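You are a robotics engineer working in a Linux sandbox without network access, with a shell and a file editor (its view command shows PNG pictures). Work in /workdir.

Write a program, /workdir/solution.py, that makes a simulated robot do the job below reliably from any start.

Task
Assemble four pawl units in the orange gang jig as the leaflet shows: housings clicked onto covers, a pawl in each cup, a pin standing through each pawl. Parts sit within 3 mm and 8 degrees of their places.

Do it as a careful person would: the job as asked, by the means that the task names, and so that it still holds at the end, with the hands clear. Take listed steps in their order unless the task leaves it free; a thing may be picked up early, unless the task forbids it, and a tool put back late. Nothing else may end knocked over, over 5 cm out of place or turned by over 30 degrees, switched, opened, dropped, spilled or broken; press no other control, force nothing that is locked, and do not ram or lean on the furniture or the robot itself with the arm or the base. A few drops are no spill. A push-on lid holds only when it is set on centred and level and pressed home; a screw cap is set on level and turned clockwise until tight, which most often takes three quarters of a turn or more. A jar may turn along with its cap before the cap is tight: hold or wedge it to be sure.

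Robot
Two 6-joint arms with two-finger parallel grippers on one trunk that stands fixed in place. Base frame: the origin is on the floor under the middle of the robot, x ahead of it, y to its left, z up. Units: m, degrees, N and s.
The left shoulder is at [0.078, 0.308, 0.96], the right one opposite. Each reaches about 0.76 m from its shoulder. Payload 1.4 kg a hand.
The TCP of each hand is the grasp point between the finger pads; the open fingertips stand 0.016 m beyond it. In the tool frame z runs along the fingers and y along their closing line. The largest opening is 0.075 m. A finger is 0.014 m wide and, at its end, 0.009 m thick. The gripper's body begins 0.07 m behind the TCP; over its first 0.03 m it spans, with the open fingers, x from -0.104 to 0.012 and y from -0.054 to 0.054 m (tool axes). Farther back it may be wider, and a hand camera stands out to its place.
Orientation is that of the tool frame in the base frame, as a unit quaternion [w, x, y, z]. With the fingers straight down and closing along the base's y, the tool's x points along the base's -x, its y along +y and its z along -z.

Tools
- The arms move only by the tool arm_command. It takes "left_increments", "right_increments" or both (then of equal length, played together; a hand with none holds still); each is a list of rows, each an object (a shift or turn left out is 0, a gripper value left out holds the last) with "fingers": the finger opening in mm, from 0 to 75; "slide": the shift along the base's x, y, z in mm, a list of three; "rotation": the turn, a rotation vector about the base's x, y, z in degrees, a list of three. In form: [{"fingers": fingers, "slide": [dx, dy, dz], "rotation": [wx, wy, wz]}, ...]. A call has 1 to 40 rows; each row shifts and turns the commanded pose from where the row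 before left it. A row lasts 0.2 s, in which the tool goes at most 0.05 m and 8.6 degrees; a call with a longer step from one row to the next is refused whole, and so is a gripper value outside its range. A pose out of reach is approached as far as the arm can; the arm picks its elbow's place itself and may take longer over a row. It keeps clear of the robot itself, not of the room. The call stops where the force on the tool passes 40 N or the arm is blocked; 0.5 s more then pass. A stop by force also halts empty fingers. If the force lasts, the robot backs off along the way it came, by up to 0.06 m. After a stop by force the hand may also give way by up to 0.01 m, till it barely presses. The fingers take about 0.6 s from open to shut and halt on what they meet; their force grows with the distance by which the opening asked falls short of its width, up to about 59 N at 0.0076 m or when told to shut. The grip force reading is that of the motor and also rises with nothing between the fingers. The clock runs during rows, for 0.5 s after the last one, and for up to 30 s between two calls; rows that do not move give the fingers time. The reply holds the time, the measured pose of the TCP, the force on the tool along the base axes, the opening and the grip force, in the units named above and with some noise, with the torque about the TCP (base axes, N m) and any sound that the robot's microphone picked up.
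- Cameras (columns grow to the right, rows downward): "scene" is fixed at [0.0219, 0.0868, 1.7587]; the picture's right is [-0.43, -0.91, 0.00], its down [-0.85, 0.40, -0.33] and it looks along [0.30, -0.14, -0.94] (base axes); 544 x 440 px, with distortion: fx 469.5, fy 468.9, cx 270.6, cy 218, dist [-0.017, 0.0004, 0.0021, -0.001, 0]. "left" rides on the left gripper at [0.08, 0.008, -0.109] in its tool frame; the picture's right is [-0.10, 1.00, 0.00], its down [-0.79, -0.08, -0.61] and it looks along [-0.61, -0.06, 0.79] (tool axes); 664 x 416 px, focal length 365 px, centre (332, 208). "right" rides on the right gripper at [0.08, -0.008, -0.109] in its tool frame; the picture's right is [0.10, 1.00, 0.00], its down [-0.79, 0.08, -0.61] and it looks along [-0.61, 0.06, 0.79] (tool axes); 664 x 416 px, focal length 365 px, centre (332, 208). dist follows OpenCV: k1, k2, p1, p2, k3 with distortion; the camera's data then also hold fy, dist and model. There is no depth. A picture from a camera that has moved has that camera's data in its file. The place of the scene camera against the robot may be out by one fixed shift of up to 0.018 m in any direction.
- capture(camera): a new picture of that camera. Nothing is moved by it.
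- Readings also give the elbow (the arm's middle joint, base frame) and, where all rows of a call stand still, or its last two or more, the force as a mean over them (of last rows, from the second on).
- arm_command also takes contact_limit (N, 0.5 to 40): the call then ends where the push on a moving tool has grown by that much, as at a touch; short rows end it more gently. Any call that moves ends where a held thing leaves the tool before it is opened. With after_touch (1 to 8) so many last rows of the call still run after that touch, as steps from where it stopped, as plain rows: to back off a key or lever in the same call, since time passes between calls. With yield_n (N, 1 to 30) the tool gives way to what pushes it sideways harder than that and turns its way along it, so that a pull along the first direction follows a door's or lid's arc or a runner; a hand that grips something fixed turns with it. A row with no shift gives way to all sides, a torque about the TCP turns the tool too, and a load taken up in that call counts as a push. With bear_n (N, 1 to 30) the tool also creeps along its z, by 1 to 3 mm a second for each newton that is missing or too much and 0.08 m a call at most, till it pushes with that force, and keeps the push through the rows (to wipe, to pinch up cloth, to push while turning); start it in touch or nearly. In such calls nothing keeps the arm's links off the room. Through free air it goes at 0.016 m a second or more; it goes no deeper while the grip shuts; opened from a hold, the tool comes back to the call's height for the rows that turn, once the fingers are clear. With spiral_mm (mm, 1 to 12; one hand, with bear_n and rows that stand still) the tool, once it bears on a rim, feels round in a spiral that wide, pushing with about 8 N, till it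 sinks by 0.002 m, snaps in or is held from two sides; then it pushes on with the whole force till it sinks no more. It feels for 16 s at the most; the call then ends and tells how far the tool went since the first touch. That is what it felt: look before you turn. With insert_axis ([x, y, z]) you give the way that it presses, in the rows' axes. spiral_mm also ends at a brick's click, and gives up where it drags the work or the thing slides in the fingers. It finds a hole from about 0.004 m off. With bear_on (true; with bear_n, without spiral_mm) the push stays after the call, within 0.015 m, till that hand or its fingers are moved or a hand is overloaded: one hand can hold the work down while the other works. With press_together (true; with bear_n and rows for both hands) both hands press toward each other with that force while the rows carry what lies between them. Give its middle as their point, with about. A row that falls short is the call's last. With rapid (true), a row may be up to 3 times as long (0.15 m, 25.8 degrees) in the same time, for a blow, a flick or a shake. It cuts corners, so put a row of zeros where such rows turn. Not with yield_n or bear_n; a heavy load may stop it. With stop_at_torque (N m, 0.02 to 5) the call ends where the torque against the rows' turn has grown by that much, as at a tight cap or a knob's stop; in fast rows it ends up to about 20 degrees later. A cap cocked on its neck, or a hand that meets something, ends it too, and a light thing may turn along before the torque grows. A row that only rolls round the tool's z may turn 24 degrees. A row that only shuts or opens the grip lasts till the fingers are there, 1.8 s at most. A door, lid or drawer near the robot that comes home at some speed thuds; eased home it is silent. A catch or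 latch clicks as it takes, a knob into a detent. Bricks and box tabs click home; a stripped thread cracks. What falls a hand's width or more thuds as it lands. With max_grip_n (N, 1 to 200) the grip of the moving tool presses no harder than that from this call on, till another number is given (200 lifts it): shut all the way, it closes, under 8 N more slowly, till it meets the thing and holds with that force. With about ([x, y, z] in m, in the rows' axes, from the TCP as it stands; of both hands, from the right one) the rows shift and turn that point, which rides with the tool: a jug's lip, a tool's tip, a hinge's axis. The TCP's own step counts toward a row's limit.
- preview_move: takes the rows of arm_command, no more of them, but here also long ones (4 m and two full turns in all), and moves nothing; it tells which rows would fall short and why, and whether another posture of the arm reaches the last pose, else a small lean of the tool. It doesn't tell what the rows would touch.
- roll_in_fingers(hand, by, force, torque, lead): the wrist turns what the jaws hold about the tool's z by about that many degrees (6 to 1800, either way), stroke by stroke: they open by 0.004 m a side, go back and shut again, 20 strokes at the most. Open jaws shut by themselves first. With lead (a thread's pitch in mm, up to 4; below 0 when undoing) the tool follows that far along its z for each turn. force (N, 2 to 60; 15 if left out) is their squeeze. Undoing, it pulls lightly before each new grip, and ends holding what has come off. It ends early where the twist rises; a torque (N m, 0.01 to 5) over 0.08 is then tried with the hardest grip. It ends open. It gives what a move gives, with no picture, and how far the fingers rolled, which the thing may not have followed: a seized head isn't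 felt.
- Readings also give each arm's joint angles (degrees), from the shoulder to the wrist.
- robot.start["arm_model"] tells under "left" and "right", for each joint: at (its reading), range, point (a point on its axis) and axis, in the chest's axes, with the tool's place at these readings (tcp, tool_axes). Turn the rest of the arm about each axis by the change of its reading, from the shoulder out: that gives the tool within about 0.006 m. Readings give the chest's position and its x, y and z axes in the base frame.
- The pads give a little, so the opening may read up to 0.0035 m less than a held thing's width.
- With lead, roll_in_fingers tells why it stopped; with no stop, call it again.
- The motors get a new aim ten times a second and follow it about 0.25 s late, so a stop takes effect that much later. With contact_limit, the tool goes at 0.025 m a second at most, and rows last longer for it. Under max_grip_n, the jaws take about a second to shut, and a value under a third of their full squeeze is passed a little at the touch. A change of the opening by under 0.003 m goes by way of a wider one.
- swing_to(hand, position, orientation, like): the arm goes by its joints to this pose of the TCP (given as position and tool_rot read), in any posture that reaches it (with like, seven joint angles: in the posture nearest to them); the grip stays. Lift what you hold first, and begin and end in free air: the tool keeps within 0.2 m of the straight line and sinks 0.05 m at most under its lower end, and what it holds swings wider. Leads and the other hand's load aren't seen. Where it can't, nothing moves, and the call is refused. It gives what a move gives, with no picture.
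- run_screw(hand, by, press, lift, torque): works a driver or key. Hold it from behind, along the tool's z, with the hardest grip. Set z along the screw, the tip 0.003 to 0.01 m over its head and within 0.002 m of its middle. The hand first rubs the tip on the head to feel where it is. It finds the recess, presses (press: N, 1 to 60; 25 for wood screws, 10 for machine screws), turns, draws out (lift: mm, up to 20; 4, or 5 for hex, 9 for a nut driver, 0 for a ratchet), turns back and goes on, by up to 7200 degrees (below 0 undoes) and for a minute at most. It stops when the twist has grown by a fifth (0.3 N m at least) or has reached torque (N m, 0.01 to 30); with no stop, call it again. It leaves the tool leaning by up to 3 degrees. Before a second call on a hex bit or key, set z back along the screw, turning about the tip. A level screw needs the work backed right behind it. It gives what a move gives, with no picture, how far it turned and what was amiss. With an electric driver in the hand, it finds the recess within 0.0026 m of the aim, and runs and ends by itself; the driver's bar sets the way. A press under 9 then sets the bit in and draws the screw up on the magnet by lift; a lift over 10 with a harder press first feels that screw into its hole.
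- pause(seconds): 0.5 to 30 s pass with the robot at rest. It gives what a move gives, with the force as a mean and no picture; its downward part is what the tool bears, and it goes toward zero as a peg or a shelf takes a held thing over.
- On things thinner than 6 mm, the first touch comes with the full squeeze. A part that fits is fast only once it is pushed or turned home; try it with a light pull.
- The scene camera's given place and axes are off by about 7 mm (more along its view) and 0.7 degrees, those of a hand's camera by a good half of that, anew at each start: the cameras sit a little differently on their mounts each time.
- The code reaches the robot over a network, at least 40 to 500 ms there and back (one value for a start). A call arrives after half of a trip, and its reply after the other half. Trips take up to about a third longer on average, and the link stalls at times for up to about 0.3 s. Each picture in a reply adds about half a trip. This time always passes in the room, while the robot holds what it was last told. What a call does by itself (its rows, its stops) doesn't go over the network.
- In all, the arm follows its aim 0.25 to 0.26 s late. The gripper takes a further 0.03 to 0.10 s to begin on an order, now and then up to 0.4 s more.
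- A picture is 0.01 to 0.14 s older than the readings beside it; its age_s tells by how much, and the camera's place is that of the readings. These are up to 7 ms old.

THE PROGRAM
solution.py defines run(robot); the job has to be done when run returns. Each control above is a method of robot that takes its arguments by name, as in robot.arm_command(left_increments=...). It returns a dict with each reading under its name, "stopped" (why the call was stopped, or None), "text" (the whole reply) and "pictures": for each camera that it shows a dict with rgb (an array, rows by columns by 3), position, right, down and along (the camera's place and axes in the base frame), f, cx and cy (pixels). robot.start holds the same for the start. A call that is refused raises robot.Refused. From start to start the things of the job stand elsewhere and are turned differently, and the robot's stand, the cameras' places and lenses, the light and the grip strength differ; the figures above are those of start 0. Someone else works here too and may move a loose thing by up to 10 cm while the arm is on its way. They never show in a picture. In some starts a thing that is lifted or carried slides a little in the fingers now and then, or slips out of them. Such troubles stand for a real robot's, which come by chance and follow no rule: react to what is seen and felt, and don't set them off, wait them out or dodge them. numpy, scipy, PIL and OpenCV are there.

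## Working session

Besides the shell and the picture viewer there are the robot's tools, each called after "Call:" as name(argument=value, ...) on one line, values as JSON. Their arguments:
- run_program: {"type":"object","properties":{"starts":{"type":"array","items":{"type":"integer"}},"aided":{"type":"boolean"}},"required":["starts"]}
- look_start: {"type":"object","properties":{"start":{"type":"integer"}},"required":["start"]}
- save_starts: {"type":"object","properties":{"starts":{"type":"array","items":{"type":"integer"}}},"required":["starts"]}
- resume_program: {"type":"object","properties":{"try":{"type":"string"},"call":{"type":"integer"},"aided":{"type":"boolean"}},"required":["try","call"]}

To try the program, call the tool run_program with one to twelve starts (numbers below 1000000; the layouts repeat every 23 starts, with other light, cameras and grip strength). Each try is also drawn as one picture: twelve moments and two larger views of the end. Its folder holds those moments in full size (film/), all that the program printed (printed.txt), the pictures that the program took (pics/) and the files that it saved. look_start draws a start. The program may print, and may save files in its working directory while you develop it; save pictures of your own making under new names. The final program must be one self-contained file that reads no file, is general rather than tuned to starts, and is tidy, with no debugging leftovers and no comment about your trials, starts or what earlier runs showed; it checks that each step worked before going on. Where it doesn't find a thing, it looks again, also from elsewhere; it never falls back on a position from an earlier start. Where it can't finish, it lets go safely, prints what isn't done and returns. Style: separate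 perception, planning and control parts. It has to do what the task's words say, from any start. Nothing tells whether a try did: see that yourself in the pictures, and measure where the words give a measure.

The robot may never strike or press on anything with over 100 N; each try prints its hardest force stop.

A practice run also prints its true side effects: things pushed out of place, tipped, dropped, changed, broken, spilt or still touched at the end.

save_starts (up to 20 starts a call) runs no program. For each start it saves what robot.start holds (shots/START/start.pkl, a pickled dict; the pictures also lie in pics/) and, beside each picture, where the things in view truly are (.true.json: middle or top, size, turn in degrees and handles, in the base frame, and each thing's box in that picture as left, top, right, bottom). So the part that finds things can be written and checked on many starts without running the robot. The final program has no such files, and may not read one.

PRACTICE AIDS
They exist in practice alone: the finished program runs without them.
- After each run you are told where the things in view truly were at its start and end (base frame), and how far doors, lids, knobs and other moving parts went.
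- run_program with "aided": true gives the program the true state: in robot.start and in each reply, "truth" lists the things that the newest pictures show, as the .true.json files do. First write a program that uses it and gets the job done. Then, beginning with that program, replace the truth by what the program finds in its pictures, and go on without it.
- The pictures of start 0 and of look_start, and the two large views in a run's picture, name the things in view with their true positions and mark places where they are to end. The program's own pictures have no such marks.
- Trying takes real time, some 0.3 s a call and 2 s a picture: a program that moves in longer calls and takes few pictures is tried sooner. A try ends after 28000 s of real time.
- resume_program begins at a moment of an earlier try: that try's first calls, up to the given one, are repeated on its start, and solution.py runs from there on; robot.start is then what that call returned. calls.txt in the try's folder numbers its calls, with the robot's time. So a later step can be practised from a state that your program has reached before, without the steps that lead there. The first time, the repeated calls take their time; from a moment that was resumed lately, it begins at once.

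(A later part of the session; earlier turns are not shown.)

```bash
cd /workdir; cat src/e_scene.py; cat tmp/rp.py
```

```text
class Scene:
    """All that is known of the table and of the two hands."""

    def __init__(self, start):
        self.belief, self.bodies, self.views = Belief(), [], []
        self.rigs = {side: Rig(self.belief, start, side) for side in SIDES}

    def all(self, *kinds):
        return [body for body in self.bodies if body.kind in kinds]

    def one(self, kind):
        return next(iter(self.all(kind)), None)

    def standing(self):
        return [body for body in self.bodies if not body.carrier]

    def others(self, view, body):
        """The bodies that may hide this one in a view, or show behind it."""
        carried = (view.rig.hand, view.rig.held) if body.carrier else ()
        return [other for other in (*carried, *self.standing()) if other not in (body, None) and other.kind != "leaflet"]

    def put(self, body, frame, noise, parents=()):
        """Gives a body a new pose, whose error hangs on those of the parents."""
        body.pose = frame
        self.belief.tie(body, noise, parents)
        if body not in self.bodies:
            self.bodies.append(body)

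    def put_on(self, body, support, relative, noise):
        self.put(body, support.pose @ relative, noise, [(support, adjoint(inv(relative)))])

    def put_seen(self, body, frame, view, noise):
        """Enters a body at the height of `frame` on the sight line from a view."""
        to_world = np.kron(np.eye(2), frame[:3, :3])
        ray = frame[:3, 3] - view.pose[:3, 3]
        level = np.diag([1.0, 1, 1, 0, 0, 1])
        level[:3, 2] -= ray / ray[2]
        self.put(body, frame, to_world.T @ noise @ to_world,
                 [(view, to_world.T @ level @ to_world @ adjoint(inv(frame) @ view.pose))])

    def forget(self, body):
        self.bodies.remove(body)
        self.belief.drop(body)

    def bench(self):
        """The near right and far left corner of the bench; a cautious guess while the rack is unknown."""
        rack = self.one("rack")
        return np.add(BENCH, rack.pose[:2, 3]) if rack else np.array([(300, -450), (900, 450)])

    def grab(self, rig, body, grasp):
        """Moves a body into the hand, whose pads have centred it and squared it up."""
        frame, pinch = inv(rig.camera()) @ body.pose @ grasp.pose @ inv(grasp.settled), grasp.pinch
        parents = [(node, -adjoint(inv(frame)) @ matrix) for node, matrix in rig.camera_parents()]
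        self.put(body, frame, np.zeros((6, 6)), [(body, np.eye(6)), *parents])
        body.carrier, rig.held, rig.grasp, rig.sureness, rig.sightings = rig.side, body, grasp, 1.0, []
        self.stir(rig, (0.3, 2, 0.2), (2, 1.5, 2.5))
        self.belief.loosen(body, spread(0, (0, 0, 4 * (body.kind == "pawl"))))
        in_hand = inv(rig.hand.pose) @ body.pose
        closing = in_hand[1, :3]
        square = np.array([AHEAD, LEFT] if abs(closing[2]) > 0.7 else [UP])
        rows = np.vstack([np.r_[closing, np.cross(pinch, closing)], np.c_[0 * square, np.cross(square, closing)]])
        askew = (2.5 if body.kind == "pin" else 0.8) * DEG
        self.belief.measure([body, rig.hand], np.c_[rows, -rows @ adjoint(inv(in_hand))],
                            -np.r_[apply(in_hand, pinch)[1], square @ closing], [0.2] + [askew] * len(square))

    def stir(self, rig, shift, angle):
        """Allows that the held body has moved by so much, in the tool's axes, about where it is pinched."""
        body = rig.held
        lever = adjoint(pose(rig.grasp.pinch, (inv(body.pose) @ rig.hand.pose)[:3, :3]))
        self.belief.loosen(body, lever @ spread(shift, angle) @ lever.T)

    def let_go(self, rig, shift, angle):
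        """Leaves the held body where the hand has it, give or take so much."""
        body, rig.held = rig.held, None
        parents = [(node, adjoint(inv(body.pose)) @ matrix) for node, matrix in rig.camera_parents()]
        self.put(body, rig.camera() @ body.pose, spread(shift, angle), [(body, np.eye(6)), *parents])
        body.carrier = None

    def observe(self, side, picture):
        """Takes a picture in: first the fingers or what they hold, then all that stands in view."""
        rig = self.rigs[side]
        rig.follow(camera_pose(picture) @ inv(rig.mount))
        view = View(picture, rig)
        self.belief.tie(view, spread(0.1, 0.02), rig.camera_parents())
        self.views.append(view)
        if len(self.views) > 16:
            self.belief.drop(self.views.pop(0))
        if not rig.held:
            self.track_hand(view)
        elif rig.held.kind == "pin":
            self.track_tip(view)
        else:
            self.track_load(view)
        view.mask_out([body for body in (rig.hand, rig.held) if body])
        self.track(view, [body for body in self.standing() if worth_tracking(view, body)])
        return view

    def track(self, view, bodies):
        """Fits bodies to a view, leaving out those that the picture doesn't bear out."""
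        while bodies:
            fit = Fit(self, [view], bodies)
            view.scores.update({body: (fit.shares[body], fit.lengths[body]) for body in bodies})
            kept = [body for body in bodies if fit.shares[body] > body.least_share]
            if not any(fit.lengths[body] for body in bodies if body not in kept):
                fit.commit()
                break
            bodies = kept
        for body, (share, length) in view.scores.items():
            if length > (50 if body.small else 130):
                body.misses = body.misses + 1 if share < body.least_share else 0

    def track_hand(self, view):
        """Fits the fingers; while their place is open to doubt, from several starting points."""
        rig, hand = view.rig, view.rig.hand
        self.belief.fade(rig.bloom, np.r_[np.ones(len(CUES)), 0], 0.6)
        doubt = np.sqrt(np.diag(self.belief.of(hand))[:2])
        shifts = grid((-1, 0, 1), (-1, 0, 1)) * doubt if doubt.min() > 1 else np.zeros((1, 2))
        fit = max((Fit(self, [view], [hand], np.r_[np.zeros(6), shift]) for shift in shifts),
                  key=lambda fit: fit.shares[hand])
        view.scores[hand] = fit.shares[hand], fit.lengths[hand]
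        if fit.shares[hand] > 0.62:
            fit.commit()

    def track_load(self, view):
        """Fits what the hand holds; where that fits badly, tries whether it has slid or turned in the fingers."""
        rig, body = view.rig, view.rig.held
        start, cov, pinch = body.pose, self.belief.cov.copy(), pose(rig.grasp.pinch)
        closing = (inv(start) @ rig.hand.pose)[:3, 1]

        def tried(shift, spin=0, swing=0):
            body.pose, self.belief.cov = start, cov.copy()
            self.stir(rig, (shift, shift / 8, shift), (shift, 4 * shift, shift))
            body.pose = start @ pinch @ pose(rotation=rot(swing * DEG * closing) @ turn(UP, spin * DEG)) @ inv(pinch)
            self.belief.loosen(body, spread(0, (0, 0, 5 * shift * (body.kind == "pawl"))))
            fit = Fit(self, [view], [body])
            return fit.shares[body] - shift / 20 - abs(swing) / 300, fit, body.pose, self.belief.cov

        trials = [tried(0)]
        if trials[0][0] < 0.9 * rig.sureness:
            trials.append(tried(0.7))
        if max(trial[0] for trial in trials) < max(0.75 * rig.sureness, 0.45):
            spins = range(-45, 46, 15) if body.kind == "pawl" else [0]
            trials += [tried(1.5, spin, swing) for spin, swing in grid(spins, (-16, 0, 16))]
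        length = trials[0][1].lengths[body]
        _, fit, frame, best_cov = max(trials, key=lambda trial: (trial[0] - 0.3) * min(trial[1].lengths[body], length))
        view.scores[body] = fit.shares[body], fit.lengths[body]
        body.pose, self.belief.cov = start, cov
        if fit.shares[body] > 0.45:
            body.pose, self.belief.cov = frame, best_cov
            fit.commit()
            rig.sureness = (rig.sureness + fit.shares[body]) / 2

    def track_tip(self, view):
        """Fits a held pin by its tip, which alone shows how it has swung, while that is clear of other things."""
        rig, pin, deviations = view.rig, view.rig.held, np.array([0.5, 0.8])
        tip = pin.pose[:3, 3]
        if first_met(view, tip + 1.5 * np.r_[np.eye(3), -np.eye(3)], self.others(view, pin)).max() >= 0:
            return
        rig.sightings = [view, *rig.sightings[:4]]
        offset, merit = tip_offset(rig.sightings, pin)
        if merit > 0.4 and len(rig.sightings) > 1:
            rows = np.c_[np.eye(2), -tip[:2] / tip[2]] @ pin.pose[:3, :3] @ np.eye(3, 6) * view.focal / tip[2]
            if offset @ np.linalg.solve(rows @ self.belief.of(pin) @ rows.T + np.diag(deviations ** 2), offset) > 9:
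                self.stir(rig, (0.4, 0.1, 0.4), (2.5, 5, 0))
            self.belief.measure([pin], rows, offset, deviations)
            view.scores[pin] = merit, 0

    def rest_tip(self, support, levels):
        """Takes a held pin that the newest picture has near one of a body's levels to be standing on it."""
        view = self.views[-1]
        pin = view.rig.held
        relative = inv(support.pose) @ view.pose @ pin.pose
        gap, row = min(np.subtract(levels, relative[2, 3]), key=abs), np.r_[relative[2, :3], 0, 0, 0]
        if abs(gap) < 2.5:
            rows = np.r_[row, row @ adjoint(inv(pin.pose)), -row @ adjoint(inv(relative))]
            self.belief.measure([pin, view, support], rows[None], [gap], [0.4])

    def adopt(self, views, guesses, least_share, least_length):
        """Enters the best of some guesses (kind, pose, noise) at one new body, if the views bear it out."""
        def tried(kind, frame, noise):
            body = Body(kind, frame)
            self.put_seen(body, frame, views[-1], noise)
            return body, Fit(self, views, [body])

        merits = []
        for guess in guesses:
            body, fit = tried(*guess)
            good = fit.shares[body] > least_share and fit.lengths[body] > least_length
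            merits.append(good * fit.shares[body] * fit.lengths[body] ** 0.25)
            self.forget(body)
        if max(merits, default=0) == 0:
            return None
        body, fit = tried(*guesses[np.argmax(merits)])
        fit.commit()
        views[-1].scores[body] = fit.shares[body], fit.lengths[body]
        return body


def tip_offset(views, pin):
    """How many pixels from its expected place a held pin's tip shows, and how clearly.

    The pin mirrors whatever is near, so its outline is sought as any change of colour that stays in
    one place through several views, newest first.
    """
    tip, head = views[0].pixels(apply(pin.pose, np.outer((0, PIN_LENGTH), UP)))
    way, cone = unit(tip - head), views[0].pixels(apply(pin.pose, pin.shape.lumps()[0]))
    normals = arc(0, 0, 1, -90, 90, 9) @ [way, way[::-1] * (1, -1)]
    outline, flank = cone[(cone @ normals.T).argmax(0)], np.outer((1.5, 3, 5, 7, 9), way)
    outline = np.r_[outline[0] - flank, outline, outline[-1] - flank]
    normals = np.pad(normals, ((len(flank), len(flank)), (0, 0)), "edge")
    shifts, merit = grid(np.arange(-8, 8.1, 0.25), np.arange(-9, 9.1, 0.25)), 0
    pixels = outline + shifts[:, None] * ((outline - head) @ way / np.linalg.norm(tip - head))[:, None]
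    for age, view in enumerate(views):
        colours = np.log(cv2.GaussianBlur(view.rgb, (0, 0), 0.6) + 25)
        profile = [sample(colours, pixels + k * normals) for k in (-2.25, -0.75, 0.75, 2.25)]
        inside, across, outside = np.linalg.norm(np.diff(profile, axis=0), axis=-1)
        sharpness = (2 * across - inside - outside) / (2 * across + inside + outside + 0.06)
        sides = np.array([side.mean(1) for side in np.split(sharpness, (7, 12), axis=1)])
        merit += 0.75 ** age * (sides.mean(0) + sides.min(0)) / 2
    best = np.argmax(merit - shifts ** 2 @ (0.001, 0.0015))
    return shifts[best], merit[best]


def worth_tracking(view, body):
    middle = apply(inv(view.pose), body.middle)
    reach = 260 if body.small else 520
    return body.kind != "leaflet" and not body.buried and 20 < middle[2] and np.linalg.norm(middle) < reach + body.shape.radius \
        and view.inside(view.pixels(middle), -body.shape.radius * view.focal / middle[2])


def outline_field(views, material, height, cell):
    """The directions in which a material begins, on a level plane, and the plane's points."""
    xs, ys = np.arange(130, 860, cell), np.arange(-680, 680, cell)
    points = np.stack([*np.meshgrid(xs, ys, indexing="ij"), np.full((len(xs), len(ys)), height)], -1)
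    total, count = 0, 0
    for view in views:
        pixels = view.project(points)
        seen = view.shows(pixels) & (np.linalg.norm(points - view.pose[:3, 3], axis=-1) < 640)
        level = sample(view.material(material), pixels)
        slope = np.stack([ndimage.gaussian_filter(level, 1.2, order=order) for order in ((1, 0), (0, 1))], -1)
        total = total + slope / (np.linalg.norm(slope, axis=-1, keepdims=True) + 0.04) * seen[..., None]
        count = count + seen
    return (total / np.maximum(count, 1)[..., None]).astype(np.float32), points


def find_outlines(views, kind, material, height, cell, yaws, least):
    """Yields places where the pictures show a shape's outline, best first, each as its likeliest poses."""
    field, points = outline_field(views, material, height, cell)
    shape = shape_of(kind)
    rim = shape.rim & (shape.cues == material) & (np.abs(shape.points[:, 2] - height) < 7)
    half = int(np.linalg.norm(shape.points[rim, :2], axis=1).max() / cell) + 2
    padded, scores = np.pad(field, ((half, half), (half, half), (0, 0))), []
    for rotation in turn(UP, yaws * DEG):
        stencil = np.zeros((2 * half + 1, 2 * half + 1, 2), np.float32)
        cells = np.round(shape.points[rim] @ rotation[:2].T / cell).astype(int) + half
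        np.add.at(stencil, tuple(cells.T), -shape.first[rim] @ rotation[:2].T * shape.length[rim, None])
        scores.append(cv2.matchTemplate(padded, stencil, cv2.TM_CCORR) / shape.length[rim].sum())
    scores = np.array(scores)
    for _ in range(6):
        if scores.max() < least:
            return
        place = np.unravel_index(scores.argmax(), scores.shape)[1:]
        near = np.linalg.norm(points - points[place], axis=-1) < 45
        local, frames = scores[:, near], []
        for _ in range(2):
            k, cell_index = np.unravel_index(local.argmax(), local.shape)
            frames.append(flat_pose(*points[near][cell_index, :2], 0, yaws[k]))
            local[np.abs((yaws - yaws[k] + 180) % 360 - 180) < 25] = -1
        scores[:, near] = -1
        yield frames


def is_taken(scene, point, margin):
    """Whether a point on the table lies near the middle of a known shell, or under a fixture."""
    return any(np.linalg.norm((body.middle - point)[:2]) < 45 for body in scene.all("cover", "housing")
               if not body.carrier) or \
        any(body.shape.distance(apply(inv(body.pose), point)) < margin
            for body in scene.all("jig", "strip", "rack", "leaflet"))


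def discover(scene, view):
    """Looks in one view for the fixtures, covers and housings that are still unknown."""
    def on_table(shift, angle):
        return spread((shift, shift, 0.2), (0.15, 0.15, angle))

    if not scene.one("jig"):
        for frames in find_outlines([view], "jig", "orange", PLATE, 6, np.arange(-45, 45, 5), 0.4):
            guesses = [("jig", frames[0] @ flat_pose(0, 0, 0, yaw), on_table(6, 3)) for yaw in (0, 90, 180, 270)]
            if scene.adopt([view], guesses, 0.6, 900):
                break
    if not (scene.one("strip") and scene.one("rack")):
        for frames in find_outlines([view], "strip", "blue", 7, 3, np.arange(-90, 90, 4), 0.55):
            if not is_taken(scene, frames[0][:3, 3], 30):
                scene.adopt([view], [(kind, frames[0], on_table(4, 3)) for kind in ("strip", "rack")
                                     if not scene.one(kind)], 0.6, 200)
    if len(scene.all("cover", "housing")) < 2 * len(STATIONS):
        for like, height, least in (("cover", 17, 0.55), ("housing", 9, 0.3)):
            for frames in find_outlines([view], like, "white", height, 2.5, np.arange(-180, 180, 10), least):
                if not is_taken(scene, frames[0][:3, 3], 15):
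                    scene.adopt([view], [(kind, frame, on_table(4, 6))
                                         for kind in ("cover", "housing") for frame in frames], 0.65, 130)


def discover_leaflet(scene, views):
    for frames in find_outlines(views, "leaflet", "white", 1, 5, np.arange(-30, 31, 3), 0.35):
        if frames[0][0, 3] > 450:
            scene.put(Body("leaflet", frames[0]), frames[0], spread(5, 2))
            return
exec(open('/workdir/tmp/ld.py').read())
import re
sys.path.insert(0,'/workdir/tmp')
from raw import picmap
class Rec:
    """replays the perception of a recorded run from a checkpoint"""
    def __init__(s,run):
        s.r=sorted(glob.glob(f'/workdir/runs/{run}*'))[0]; s.pm=picmap(s.r); s.raw={}
        f=open(s.r+'/raw.pkl','rb')
        try:
            while 1: d=pickle.load(f); s.raw[d['n']]=d
        except EOFError: pass
        s.lines=[(int(l[1:].split()[0]),l.split('] ',1)[1].strip()) for l in open(s.r+'/log.txt') if re.match(r'\[\d+ \d+s\] ',l)]
        s.w={}
        for n,l in s.lines:
            if l.startswith('fingers'): s.w[n]=float(l.split()[2])
            elif l.startswith('move'): s.w[n]=float(l.split()[-1])
        s.cks=sorted(int(os.path.basename(f)[2:-4]) for f in glob.glob(s.r+'/ck*.pkl'))
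    def ck(s,n):
        s.n=max(c for c in s.cks if c<=n); s.J=load(f'{s.r}/ck{s.n}.pkl'); s.sc=s.J.scene; return s.J
    def pic(s,n):
        f=s.pm[n]; d=json.load(open(f.replace('.png','.json'))); d['rgb']=cv2.imread(f)[:,:,::-1].copy()
        return os.path.basename(f).split('_')[1][:-4],d
    def step(s):
        s.n+=1; n=s.n
        if n in s.pm: return s.sc.observe(*s.pic(n))
        d=s.raw.get(n)
        if d:
            rig=s.sc.rigs[d['side']]; rig.angles=np.delete(d['qa'],2)*DEG; rig.follow(d['read'])
            if n in s.w: rig.open_to(s.w[n])
            if d['fing']: rig.unsettle(0.3)
    def upto(s,n):
        v=None
        while s.n<n: v=s.step() or v
        return v
    def find(s,pat): return [(n,l) for n,l in s.lines if re.search(pat,l)]
def fmt(x): return f"{x[:3,3].round(1)} yaw {yaw_of(x):.1f} tilt {float(tilt_of(x)):.1f}"
```

```bash
cd /workdir; cat src/d_track.py
```

```text
# ============================================================================
# Perception
# ============================================================================

# Weights of red, green and blue; the least of their sums falls off toward the outside of each kind of edge.
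CUES = {"white": [(0.1, 0.45, 0.45)], "orange": [(1, 0, 0)], "blue": [(0, 0, 1)], "dark": [(-0.2, -0.4, -0.4)],
        "grey": [(0.5, 0, -1), (-1, 0, 0.5)], "on orange": [(-1, 0, 0)], "any": [(0.33, 0.33, 0.33)],
        "neutral": [(1, 0, -1), (-1, 0, 1)], "pale": [(1, 0, 0), (0, 0, 1)],
        "finger": [(1, -0.7, -0.7), (-0.6, 0, 0.2)]}


class Values:
    """Estimated numbers."""

    def __init__(self, values):
        self.values = np.array(values, float)
        self.size = self.values.size

    def nudge(self, change):
        self.values = self.values + change.reshape(self.values.shape)


class Placed:
    """Something with an estimated pose."""

    size = 6

    def __init__(self, frame):
        self.pose = frame

    def nudge(self, change):
        self.pose = self.pose @ from_twist(change)


class Body(Placed):
    """A thing of known shape. While a hand carries it, its pose is given in that camera's axes.

    A `loose` one may be moved by others, a `buried` one is out of sight, and `misses` counts the
    latest pictures in a row that should have shown it and did not.
    """

    buried, misses = False, 0

    def __init__(self, kind, frame, carrier=None):
        super().__init__(frame)
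        self.kind, self.shape, self.carrier, self.loose = kind, shape_of(kind), carrier, kind in PARTS

    @property
    def small(self):
        return self.shape.small

    @property
    def missable(self):
        """Whether a picture can tell that it is gone; a pin is too faint for that."""
        return self.loose and self.kind != "pin"

    @property
    def least_share(self):
        """How much of its outline a picture must bear out to show it."""
        return 0.4 if self.missable else 0.24

    @property
    def middle(self):
        return apply(self.pose, self.shape.middle)


class Belief:
    """One joint Gaussian over the errors of all that is estimated."""

    def __init__(self):
        self.nodes, self.cov = [], np.zeros((0, 0))

    def span(self, *nodes):
        starts = dict(zip(self.nodes, np.cumsum([0] + [node.size for node in self.nodes])))
        return np.concatenate([starts[node] + np.arange(node.size) for node in nodes])

    def of(self, *nodes):
        span = self.span(*nodes)
        return self.cov[np.ix_(span, span)]

    def tie(self, node, noise, parents=()):
        """Makes a node's error the sum of noise and of its parents' errors, each through a matrix."""
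        if node not in self.nodes:
            self.nodes.append(node)
            self.cov = np.pad(self.cov, (0, node.size))
        rows, own = np.zeros((node.size, len(self.cov))), self.span(node)
        for parent, matrix in parents:
            rows[:, self.span(parent)] += matrix
        cross = rows @ self.cov
        self.cov[own], self.cov[:, own] = cross, cross.T
        self.cov[np.ix_(own, own)] = cross @ rows.T + noise

    def loosen(self, node, noise):
        self.tie(node, noise, [(node, np.eye(node.size))])

    def fade(self, node, kept, deviations):
        """Forgets all but a share of what is known of each of a node's values."""
        node.values = node.values * kept.reshape(node.values.shape)
        self.tie(node, np.diag(np.square(deviations) * (1 - kept ** 2)), [(node, np.diag(kept))])

    def drop(self, node):
        own = self.span(node)
        self.cov = np.delete(np.delete(self.cov, own, 0), own, 1)
        self.nodes.remove(node)

    def update(self, nodes, information, pull):
        """Takes in a measurement of some nodes, given in information form."""
        span = self.span(*nodes)
        gain = self.cov[:, span] @ np.linalg.inv(np.eye(len(span)) + information @ self.of(*nodes))
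        self.cov = self.cov - gain @ information @ self.cov[span]
        self.cov = (self.cov + self.cov.T) / 2
        nudge_all(self.nodes, gain @ pull)

    def measure(self, nodes, rows, residuals, deviations):
        weighted = np.transpose(rows) / np.square(deviations)
        self.update(nodes, weighted @ rows, weighted @ residuals)


def nudge_all(nodes, change):
    for node, part in zip(nodes, np.split(change, np.cumsum([node.size for node in nodes]))):
        node.nudge(part)


def camera_pose(picture):
    return pose(1000 * np.asarray(picture["position"], float),
                orthogonal(np.c_[picture["right"], picture["down"], picture["along"]]))


def tool_pose(reply, side):
    return pose(1000 * np.asarray(reply[side + "_position"], float),
                Rotation.from_quat(np.roll(reply[side + "_tool_rot"], -1)).as_matrix())


def joint_angles(reply, side):
    return np.delete(reply[side + "_joint angles"], 2) * DEG


class Rig:
    """Where a hand and its camera truly are, given what the motors read.

    Each link is off its motor by an offset, a sag under load, a share of the gear's play and a
    remainder that wanders as the arm moves. Every picture refines these, and also the `bloom`:
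    by how many pixels this camera shows each kind of edge too far out and, last, by how many
    millimetres the fingers are wider open than they read.
    """

    PLAY = 0.145 * DEG
    WANDER = np.array([0.08, 0.1, 0.1, 0.15, 0.15, 0.15]) * DEG

    def __init__(self, belief, start, side):
        self.belief, self.side, self.chain = belief, side, Chain(start, side)
        self.outward = np.sign(self.chain.points[0, 1])
        self.mount = inv(tool_pose(start, side)) @ camera_pose(start["pictures"][side])
        self.hand = Body("hand", inv(self.mount), side)
        self.errors = Values([np.zeros(6), np.zeros(6), (1, 0, 0, 0, 0.7, 0.7), np.zeros(6)])
        self.table, self.bloom = Values([740.0]), Values(np.zeros(len(CUES) + 1))
        self.angles, self.play = joint_angles(start, side), np.zeros(6)
        self.joints = self.chain.fitted(tool_pose(start, side), self.angles)
        self.held, self.grasp, self.sureness, self.sightings = None, None, 0.0, []
        deviations = np.r_[np.full(6, 2 * DEG), np.full(6, 0.3 * DEG), np.full(6, 0.3), self.WANDER]
        belief.tie(self.errors, np.diag(deviations ** 2))
        belief.tie(self.table, np.diag([12.0 ** 2]))
        belief.tie(self.bloom, 0.35 ** 2 * np.eye(self.bloom.size))
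        lever = adjoint(self.mount)
        belief.tie(self.hand, lever @ spread(4.5, 0.4) @ lever.T)
        self.open_to(1000 * start[side + "_width"])

    def open_to(self, width):
        self.width, self.hand.shape = width, shape_of("hand").opened(width)

    def read(self, reply):
        self.angles = joint_angles(reply, self.side)
        self.follow(tool_pose(reply, self.side))
        self.open_to(1000 * reply[self.side + "_width"])

    def follow(self, read_tool):
        joints = self.chain.fitted(read_tool, self.angles)
        travel = np.abs(joints - self.joints) / DEG
        self.joints, self.play = joints, self.play_at(joints)
        self.unsettle(np.exp(-travel / 3 - np.linalg.norm(travel) / 40))

    def unsettle(self, kept):
        """Forgets all but a share of what is known of the wandering remainder."""
        self.belief.fade(self.errors, np.r_[np.ones(18), np.broadcast_to(kept, 6)], np.tile(self.WANDER, 4))

    def play_at(self, joints):
        return np.clip(self.play - (joints - self.joints), -self.PLAY, self.PLAY)

    def causes(self, joints):
        return np.array([np.ones(6), self.chain.loads(joints), self.play_at(joints), np.ones(6)])

    def links(self, joints):
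        return joints + (self.errors.values * self.causes(joints)).sum(0)

    def tool(self, joints=None):
        return raised(self.chain.forward(self.links(self.joints if joints is None else joints)),
                      -self.table.values[0])

    def camera(self):
        return self.tool() @ inv(self.hand.pose)

    def camera_parents(self):
        """How the camera's pose hangs on what is estimated."""
        links = self.links(self.joints)
        points, axes = self.chain.screws(links)
        to_camera = adjoint(self.hand.pose @ inv(self.chain.forward(links)))
        by_link = to_camera @ np.c_[np.cross(points, axes), axes].T
        return [(self.errors, np.hstack([by_link * cause for cause in self.causes(self.joints)])),
                (self.table, -to_camera[:, 2:3]), (self.hand, -adjoint(self.hand.pose))]

    def rough_postures(self, tools):
        """What the motors would read with the hand at many poses, to within a degree."""
        return self.chain.inverse(raised(tools, self.table.values[0])) + self.joints - self.links(self.joints)

    def rough_tools(self, postures):
        return raised(self.chain.forward(postures - self.joints + self.links(self.joints)), -self.table.values[0])

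    def within_limits(self, tools):
        """Poses near the given ones that keep the joints off their limits; not a number beyond the arm's length."""
        low, high = self.chain.limits
        return self.rough_tools(np.clip(self.rough_postures(tools), low + 2.5 * DEG, high - 2.5 * DEG))

    def posture(self, tool):
        """What the motors will read once the hand has gone from here to this pose."""
        links, joints = self.chain.posture(raised(tool, self.table.values[0])), self.joints
        for _ in range(12):
            joints = joints + links - self.links(joints)
        return joints


def sample(image, pixels):
    pixels = np.asarray(pixels, np.float32)
    return cv2.remap(image, pixels[..., 0], pixels[..., 1], cv2.INTER_LINEAR, borderMode=cv2.BORDER_REPLICATE)


def ramp(values, low, high):
    return np.clip((values - low) / (high - low), 0, 1)


def surroundings(image):
    """An image with its small dark spots filled in."""
    return cv2.morphologyEx(image, cv2.MORPH_CLOSE, np.ones((55, 55), np.uint8))


class View(Placed):
    """One picture of a hand's camera, with that camera's estimated pose."""

    def __init__(self, picture, rig):
        super().__init__(rig.camera())
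        self.rig, self.rgb = rig, np.asarray(picture["rgb"], np.float32)
        self.focal = float(picture["f"])
        self.centre = np.array([picture["cx"], picture["cy"]], float) - 0.5
        self.limit = np.array([self.rgb.shape[1] - 1, 0.76 * self.rgb.shape[0]])
        self.clear = np.ones(self.rgb.shape[:2], bool)
        self.images, self.scores = {}, {}

    def pixels(self, points):
        """Projects points that are given in the camera's axes."""
        return points[..., :2] / np.maximum(points[..., 2:], 1) * self.focal + self.centre

    def project(self, points):
        return self.pixels(apply(inv(self.pose), points))

    def inside(self, pixels, margin=0):
        """Whether pixels lie in the part of the picture that the palm leaves free."""
        return np.all((pixels >= margin) & (pixels <= self.limit - margin), axis=-1)

    def shows(self, pixels):
        column, row = np.moveaxis(np.clip(pixels, 0, self.limit).astype(int), -1, 0)
        return self.inside(pixels, 2) & self.clear[row, column]

    def to_camera(self, body):
        return body.pose if body.carrier else inv(self.pose) @ body.pose

    def mask_out(self, bodies):
        """Notes which pixels the hand and its load cover."""
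        covered = np.zeros(self.rgb.shape[:2], np.uint8)
        for body in bodies:
            for corners in body.shape.lumps():
                outline = np.clip(self.pixels(apply(body.pose, corners)), -3000, 3000)
                cv2.fillConvexPoly(covered, cv2.convexHull(np.round(outline).astype(np.int32)), 1)
        self.clear = cv2.dilate(covered, np.ones((9, 9), np.uint8)) == 0

    def cue(self, name, blur=0):
        """A grey picture in which the named material is brighter than what lies around it."""
        if (name, blur) not in self.images:
            self.images[name, blur] = cv2.GaussianBlur(self.cue(name), (0, 0), blur) if blur \
                else np.min([self.rgb @ weights for weights in np.float32(CUES[name])], axis=0)
        return self.images[name, blur]

    def material(self, name):
        """A picture that steps up by about one where the named material begins."""
        if (name, "material") not in self.images:
            colours = cv2.GaussianBlur(self.rgb, (0, 0), 0.7) + 4
            red, green, blue = np.moveaxis(colours, -1, 0)
            if name == "orange":
                image = ramp(red / green, 1.25, 1.5) * ramp(red, 35, 60)
            elif name == "white":
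                image = np.log(np.maximum(colours.min(-1), 50))
            elif name == "blue":
                table = (green > 1.2 * red) & (blue > 0.95 * green) & (blue < 1.4 * green) & (green > 40)
                cast = np.median((blue / green)[table]) if table.any() else 1.15
                image = ramp(blue / green / cast, 1.08, 1.22) * ramp(blue, 45, 70)
            else:
                tint = np.clip(np.maximum(blue - 0.75 * red, red - 1.2 * blue), 0, 120)
                teal = np.log(green / red)
                teal -= np.median(teal[~self.clear])
                table = surroundings(teal)
                image = np.maximum(ramp(tint / (surroundings(tint) + 1), 0.36, 0.22),
                                   ramp(table, 0.08, 0.14) * ramp(teal / np.maximum(table, 0.1), 0.45, 0.25))
                image *= ramp(red / blue, 1.9, 1.6) * ramp(blue, 150, 115)
            self.images[name, "material"] = image.astype(np.float32)
        return self.images[name, "material"]


def first_met(view, points, bodies, beyond=False):
    """The number of the first body on the sight line to each point (in the camera's axes), or past it; else -1."""
    rays, met = unit(points), np.full(len(points), -1)
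    far = np.linalg.norm(points, axis=1) + 500 * beyond
    for number, body in enumerate(bodies):
        frame = view.to_camera(body)
        middle, back = apply(frame, body.shape.middle), inv(frame)
        near = np.nonzero(middle @ middle - (rays @ middle) ** 2 < body.shape.radius ** 2)[0]
        if len(near):
            distances = body.shape.meets(back[:3, 3], rays[near] @ back[:3, :3].T, far[near])
            met[near[distances < far[near]]], far[near] = number, distances
    return met


class Edges:
    """The edge samples of one body that a view shows, about one to three pixels."""

    def __init__(self, view, body, others):
        self.view, self.body = view, body
        shape, frame = body.shape, view.to_camera(body)
        back = frame[:3, :3].T
        points, first, second = apply(frame, shape.points), shape.first @ back, shape.second @ back
        facing_first, facing_second = (first * points).sum(1) < 0, (second * points).sum(1) < 0
        across = np.cross(unit(points), shape.tangents @ back)
        extent = np.linalg.norm(across, axis=1) * shape.length * view.focal / np.maximum(points[:, 2], 1)
        usable = np.where(shape.rim, facing_second, facing_first != facing_second)
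        usable &= (points[:, 2] > 15) & view.inside(view.pixels(points), 4)
        index = np.nonzero(usable)[0]
        index = index[np.diff(np.r_[0, np.cumsum(extent[index])] // (1.5 if body.small else 3)) > 0]
        points, rim, across = points[index], shape.rim[index, None], unit(across[index])
        flank = np.where(rim, shape.first[index] * (1, 1, 0) @ back, first[index] + second[index])
        across *= np.sign((across * flank).sum(1))[:, None]
        lift = 1.3 * shape.voxel
        outer = points + lift * np.where(rim, unit(flank) / 2 + second[index], across)
        keep = first_met(view, outer - lift / 2 * unit(points), [body]) < 0
        keep[keep] = first_met(view, outer[keep] - 1.5 * unit(points[keep]), others) < 0
        if shape.shade:
            beside, outline = points + np.maximum(1.5 * lift, 0.004 * points[:, 2:]) * across, keep & ~rim[:, 0]
            unlike = np.array([other.shape.shade != shape.shade for other in (body, *others)] + [True])
            keep[outline] = unlike[first_met(view, beside[outline], (body, *others), beyond=True)]
        if keep.any() and not body.carrier:
            keep[keep] = view.shows(view.pixels(points[keep]))
        self.index, self.across = index[keep], across[keep] @ back.T
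        self.extent = np.maximum(extent[self.index], 1.5 if body.small else 3)
        self.cues = shape.cues[self.index]
        self.project()

    def project(self):
        """Projects the samples anew; `rows` gives their shift in pixels per twist of the body and bloom."""
        view, shape, frame = self.view, self.body.shape, self.view.to_camera(self.body)
        rotation = frame[:3, :3]
        local = shape.points[self.index]
        points = apply(frame, local)
        self.pixels, self.depth = view.pixels(points), points[:, 2]
        along = view.pixels(points + 0.1 * shape.tangents[self.index] @ rotation.T) - self.pixels
        outward = view.pixels(points + 0.1 * self.across @ rotation.T) - self.pixels
        normals = unit(along[:, ::-1] * (1, -1))
        self.normals = normals * np.where((normals * outward).sum(1) < 0, -1, 1)[:, None]
        scaled = self.normals * view.focal / points[:, 2:]
        by_point = np.c_[scaled, -(scaled * points[:, :2]).sum(1) / self.depth] @ rotation
        self.rows = np.c_[by_point, np.cross(local, by_point), self.cues[:, None] == np.array(list(CUES)),
                          (self.cues == "finger") * np.sign(local[:, 1]) * by_point[:, 1] / 2]
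        self.pixels += (self.rows[:, 6:] @ view.rig.bloom.values)[:, None] * self.normals

    def greys(self, pixels, blur=0):
        """Each sample's cue at a row of pixels."""
        greys = np.zeros(pixels.shape[:2], np.float32)
        for cue in set(self.cues):
            greys[self.cues == cue] = sample(self.view.cue(cue, blur), pixels[self.cues == cue])
        return greys

    def slide(self, deviation):
        """Offsets along the normals after the one shift of the whole outline that suits the picture best."""
        steps = np.linspace(-3, 3, 2 * int(min(2 * deviation, 16)) + 1) * deviation
        shifts = grid(steps, steps)
        gain = np.median(self.depth) / self.depth
        blur = 1 if deviation < 10 else 2
        pixels = self.pixels[:, None] + gain[:, None, None] * shifts
        inner, outer = (self.greys(pixels + k * blur * self.normals[:, None], blur) for k in (-1.5, 1.5))
        step = np.clip(8 * (inner - outer) / (np.abs(inner) + np.abs(outer) + 50), -1, 1)
        step[self.cues == "any"] = np.abs(step[self.cues == "any"]) / 2
        merit = self.extent @ step / self.extent.sum() - 0.012 * (shifts ** 2).sum(1) / deviation ** 2
        return gain * (self.normals @ shifts[merit.argmax()]), np.full(len(gain), ramp(merit.max(), 0.1, 0.5))

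    def search(self, reach):
        """Offset in pixels along the normal, and strength, of the likeliest edge at each sample."""
        reach = np.broadcast_to(reach, len(self.index))[:, None]
        half = int(2 * reach.max()) + 6
        offsets = np.arange(-half, half + 1) * 0.5
        line = self.pixels[:, None] + offsets[:, None] * self.normals[:, None]
        sideways = (self.normals[:, ::-1] * (1, -1) * np.minimum(self.extent / 3, 1.5)[:, None])[:, None]
        profile = sum(self.greys(line + k * sideways) for k in (-1, 0, 1)) / 3
        slope = -2 * ndimage.gaussian_filter1d(profile, 1.2, axis=1, order=1)
        slope[self.cues == "any"] = np.abs(slope[self.cues == "any"])
        contrast = slope / (np.abs(ndimage.gaussian_filter1d(profile, 3, axis=1)) + 25)
        peak = (slope >= np.roll(slope, 1, 1)) & (slope > np.roll(slope, -1, 1)) & (np.abs(offsets) <= reach)
        merit = (peak & self.view.inside(line, 1)) * np.sqrt(np.clip(contrast, 0, 0.4)) \
            * np.exp(-(offsets / reach) ** 2)
        rows, best = np.arange(len(line)), np.clip(merit.argmax(1), 1, 2 * half - 1)
        before, at, after = (slope[rows, best + k] for k in (-1, 0, 1))
        fine = np.clip((before - after) / np.minimum(before - 2 * at + after, -1e-6) / 2, -1, 1)
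        return offsets[best] + fine / 2, ramp(contrast[rows, best], 0.025, 0.095) * (merit[rows, best] > 0)

    def agreement(self):
        """The length of edge, in pixels, that the picture bears out, and the length that it should."""
        offsets, strength = self.search(2.0)
        return np.array([np.minimum(1, 2 * strength) * np.exp(-(offsets / 1.2) ** 2) @ self.extent,
                         self.extent.sum()])


class Fit:
    """Trial poses for views and bodies, under which the bodies' edges lie on the pictures'.

    `shares` tells for each body how much of its visible edge was found, `lengths` how long that edge is.
    """

    REACHES = (9, 7, 5, 3.5, 2.5, 2, 2)

    def __init__(self, scene, views, bodies, first_guess=()):
        self.belief = scene.belief
        self.nodes = [*views, *bodies, *dict.fromkeys(view.rig.bloom for view in views)]
        self.prior = self.belief.of(*self.nodes)
        self.state = np.r_[first_guess, np.zeros(len(self.prior) - len(first_guess))]
        self.information, self.pull = np.zeros_like(self.prior), np.zeros(len(self.prior))
        saved, edges = [dict(vars(node)) for node in self.nodes], []
        nudge_all(self.nodes, self.state)
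        for step, reach in enumerate(self.REACHES):
            if step in (0, 3):
                edges = [Edges(view, body, scene.others(view, body)) for view in views for body in bodies]
                edges = [edge for edge in edges if len(edge.index) >= 6]
            self._solve([self._measure(edge, reach, slide=step == 0) for edge in edges], reach)
            self._restore(saved)
            nudge_all(self.nodes, self.state)
            for edge in edges:
                edge.project()
        totals = {body: sum((e.agreement() for e in edges if e.body is body), np.zeros(2)) for body in bodies}
        self.lengths = {body: length for body, (_, length) in totals.items()}
        self.shares = {body: found / max(length, 1) for body, (found, length) in totals.items()}
        self.poses = {body: body.pose for body in bodies}
        self._restore(saved)

    def _restore(self, saved):
        for node, fields in zip(self.nodes, saved):
            vars(node).update(fields)

    def _measure(self, edges, reach, slide):
        starts = dict(zip(self.nodes, np.cumsum([0] + [node.size for node in self.nodes])))
        bloom = edges.view.rig.bloom
        link = np.zeros((6 + bloom.size, len(self.state)))
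        link[:6, starts[edges.body] + np.arange(6)] = np.eye(6)
        link[6:, starts[bloom] + np.arange(bloom.size)] = np.eye(bloom.size)
        if not edges.body.carrier:
            link[:6, starts[edges.view] + np.arange(6)] = -adjoint(inv(edges.view.to_camera(edges.body)))
        deviations = np.sqrt(np.abs((edges.rows @ (link @ self.prior @ link.T) * edges.rows).sum(1)))
        typical = np.percentile(deviations, 70)
        offsets, strength = edges.slide(min(typical, 20)) if slide and typical > 2 \
            else edges.search(np.clip(3 * deviations, 2.5, max(reach, 2.5)))
        weights = strength * edges.extent / 3 / max(1.0, edges.extent.sum() / 600) ** 0.5
        pixel = np.median(edges.depth) / edges.view.focal
        slop = np.diag(np.r_[[pixel] * 3, [pixel / edges.body.shape.radius] * 3, np.ones(bloom.size)] ** 2) / 16
        return link, edges.rows, offsets + edges.rows @ link @ self.state, weights, slop, slide and typical > 2

    def _solve(self, measurements, reach):
        """Robust least squares; `slop` keeps any one outline from counting as exact."""
        for scale in reach * np.array([0.6, 0.4, 0.3, 0.25]):
            self.information, self.pull = np.zeros_like(self.prior), np.zeros(len(self.prior))
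            for link, rows, offsets, weights, slop, slid in measurements:
                misfit = (offsets - rows @ link @ self.state) / scale * (not slid)
                weighted = rows.T * (weights / (1 + misfit ** 2) ** 2 / max(0.5, reach / 4) ** 2)
                soft = link.T @ np.linalg.inv(np.eye(len(link)) + weighted @ rows @ slop * (100 if slid else 1))
                self.information += soft @ weighted @ rows @ link
                self.pull += soft @ weighted @ offsets
            self.state = self.prior @ np.linalg.solve(np.eye(len(self.state)) + self.information @ self.prior,
                                                      self.pull)

    def commit(self):
        self.belief.update(self.nodes, self.information, self.pull)
```

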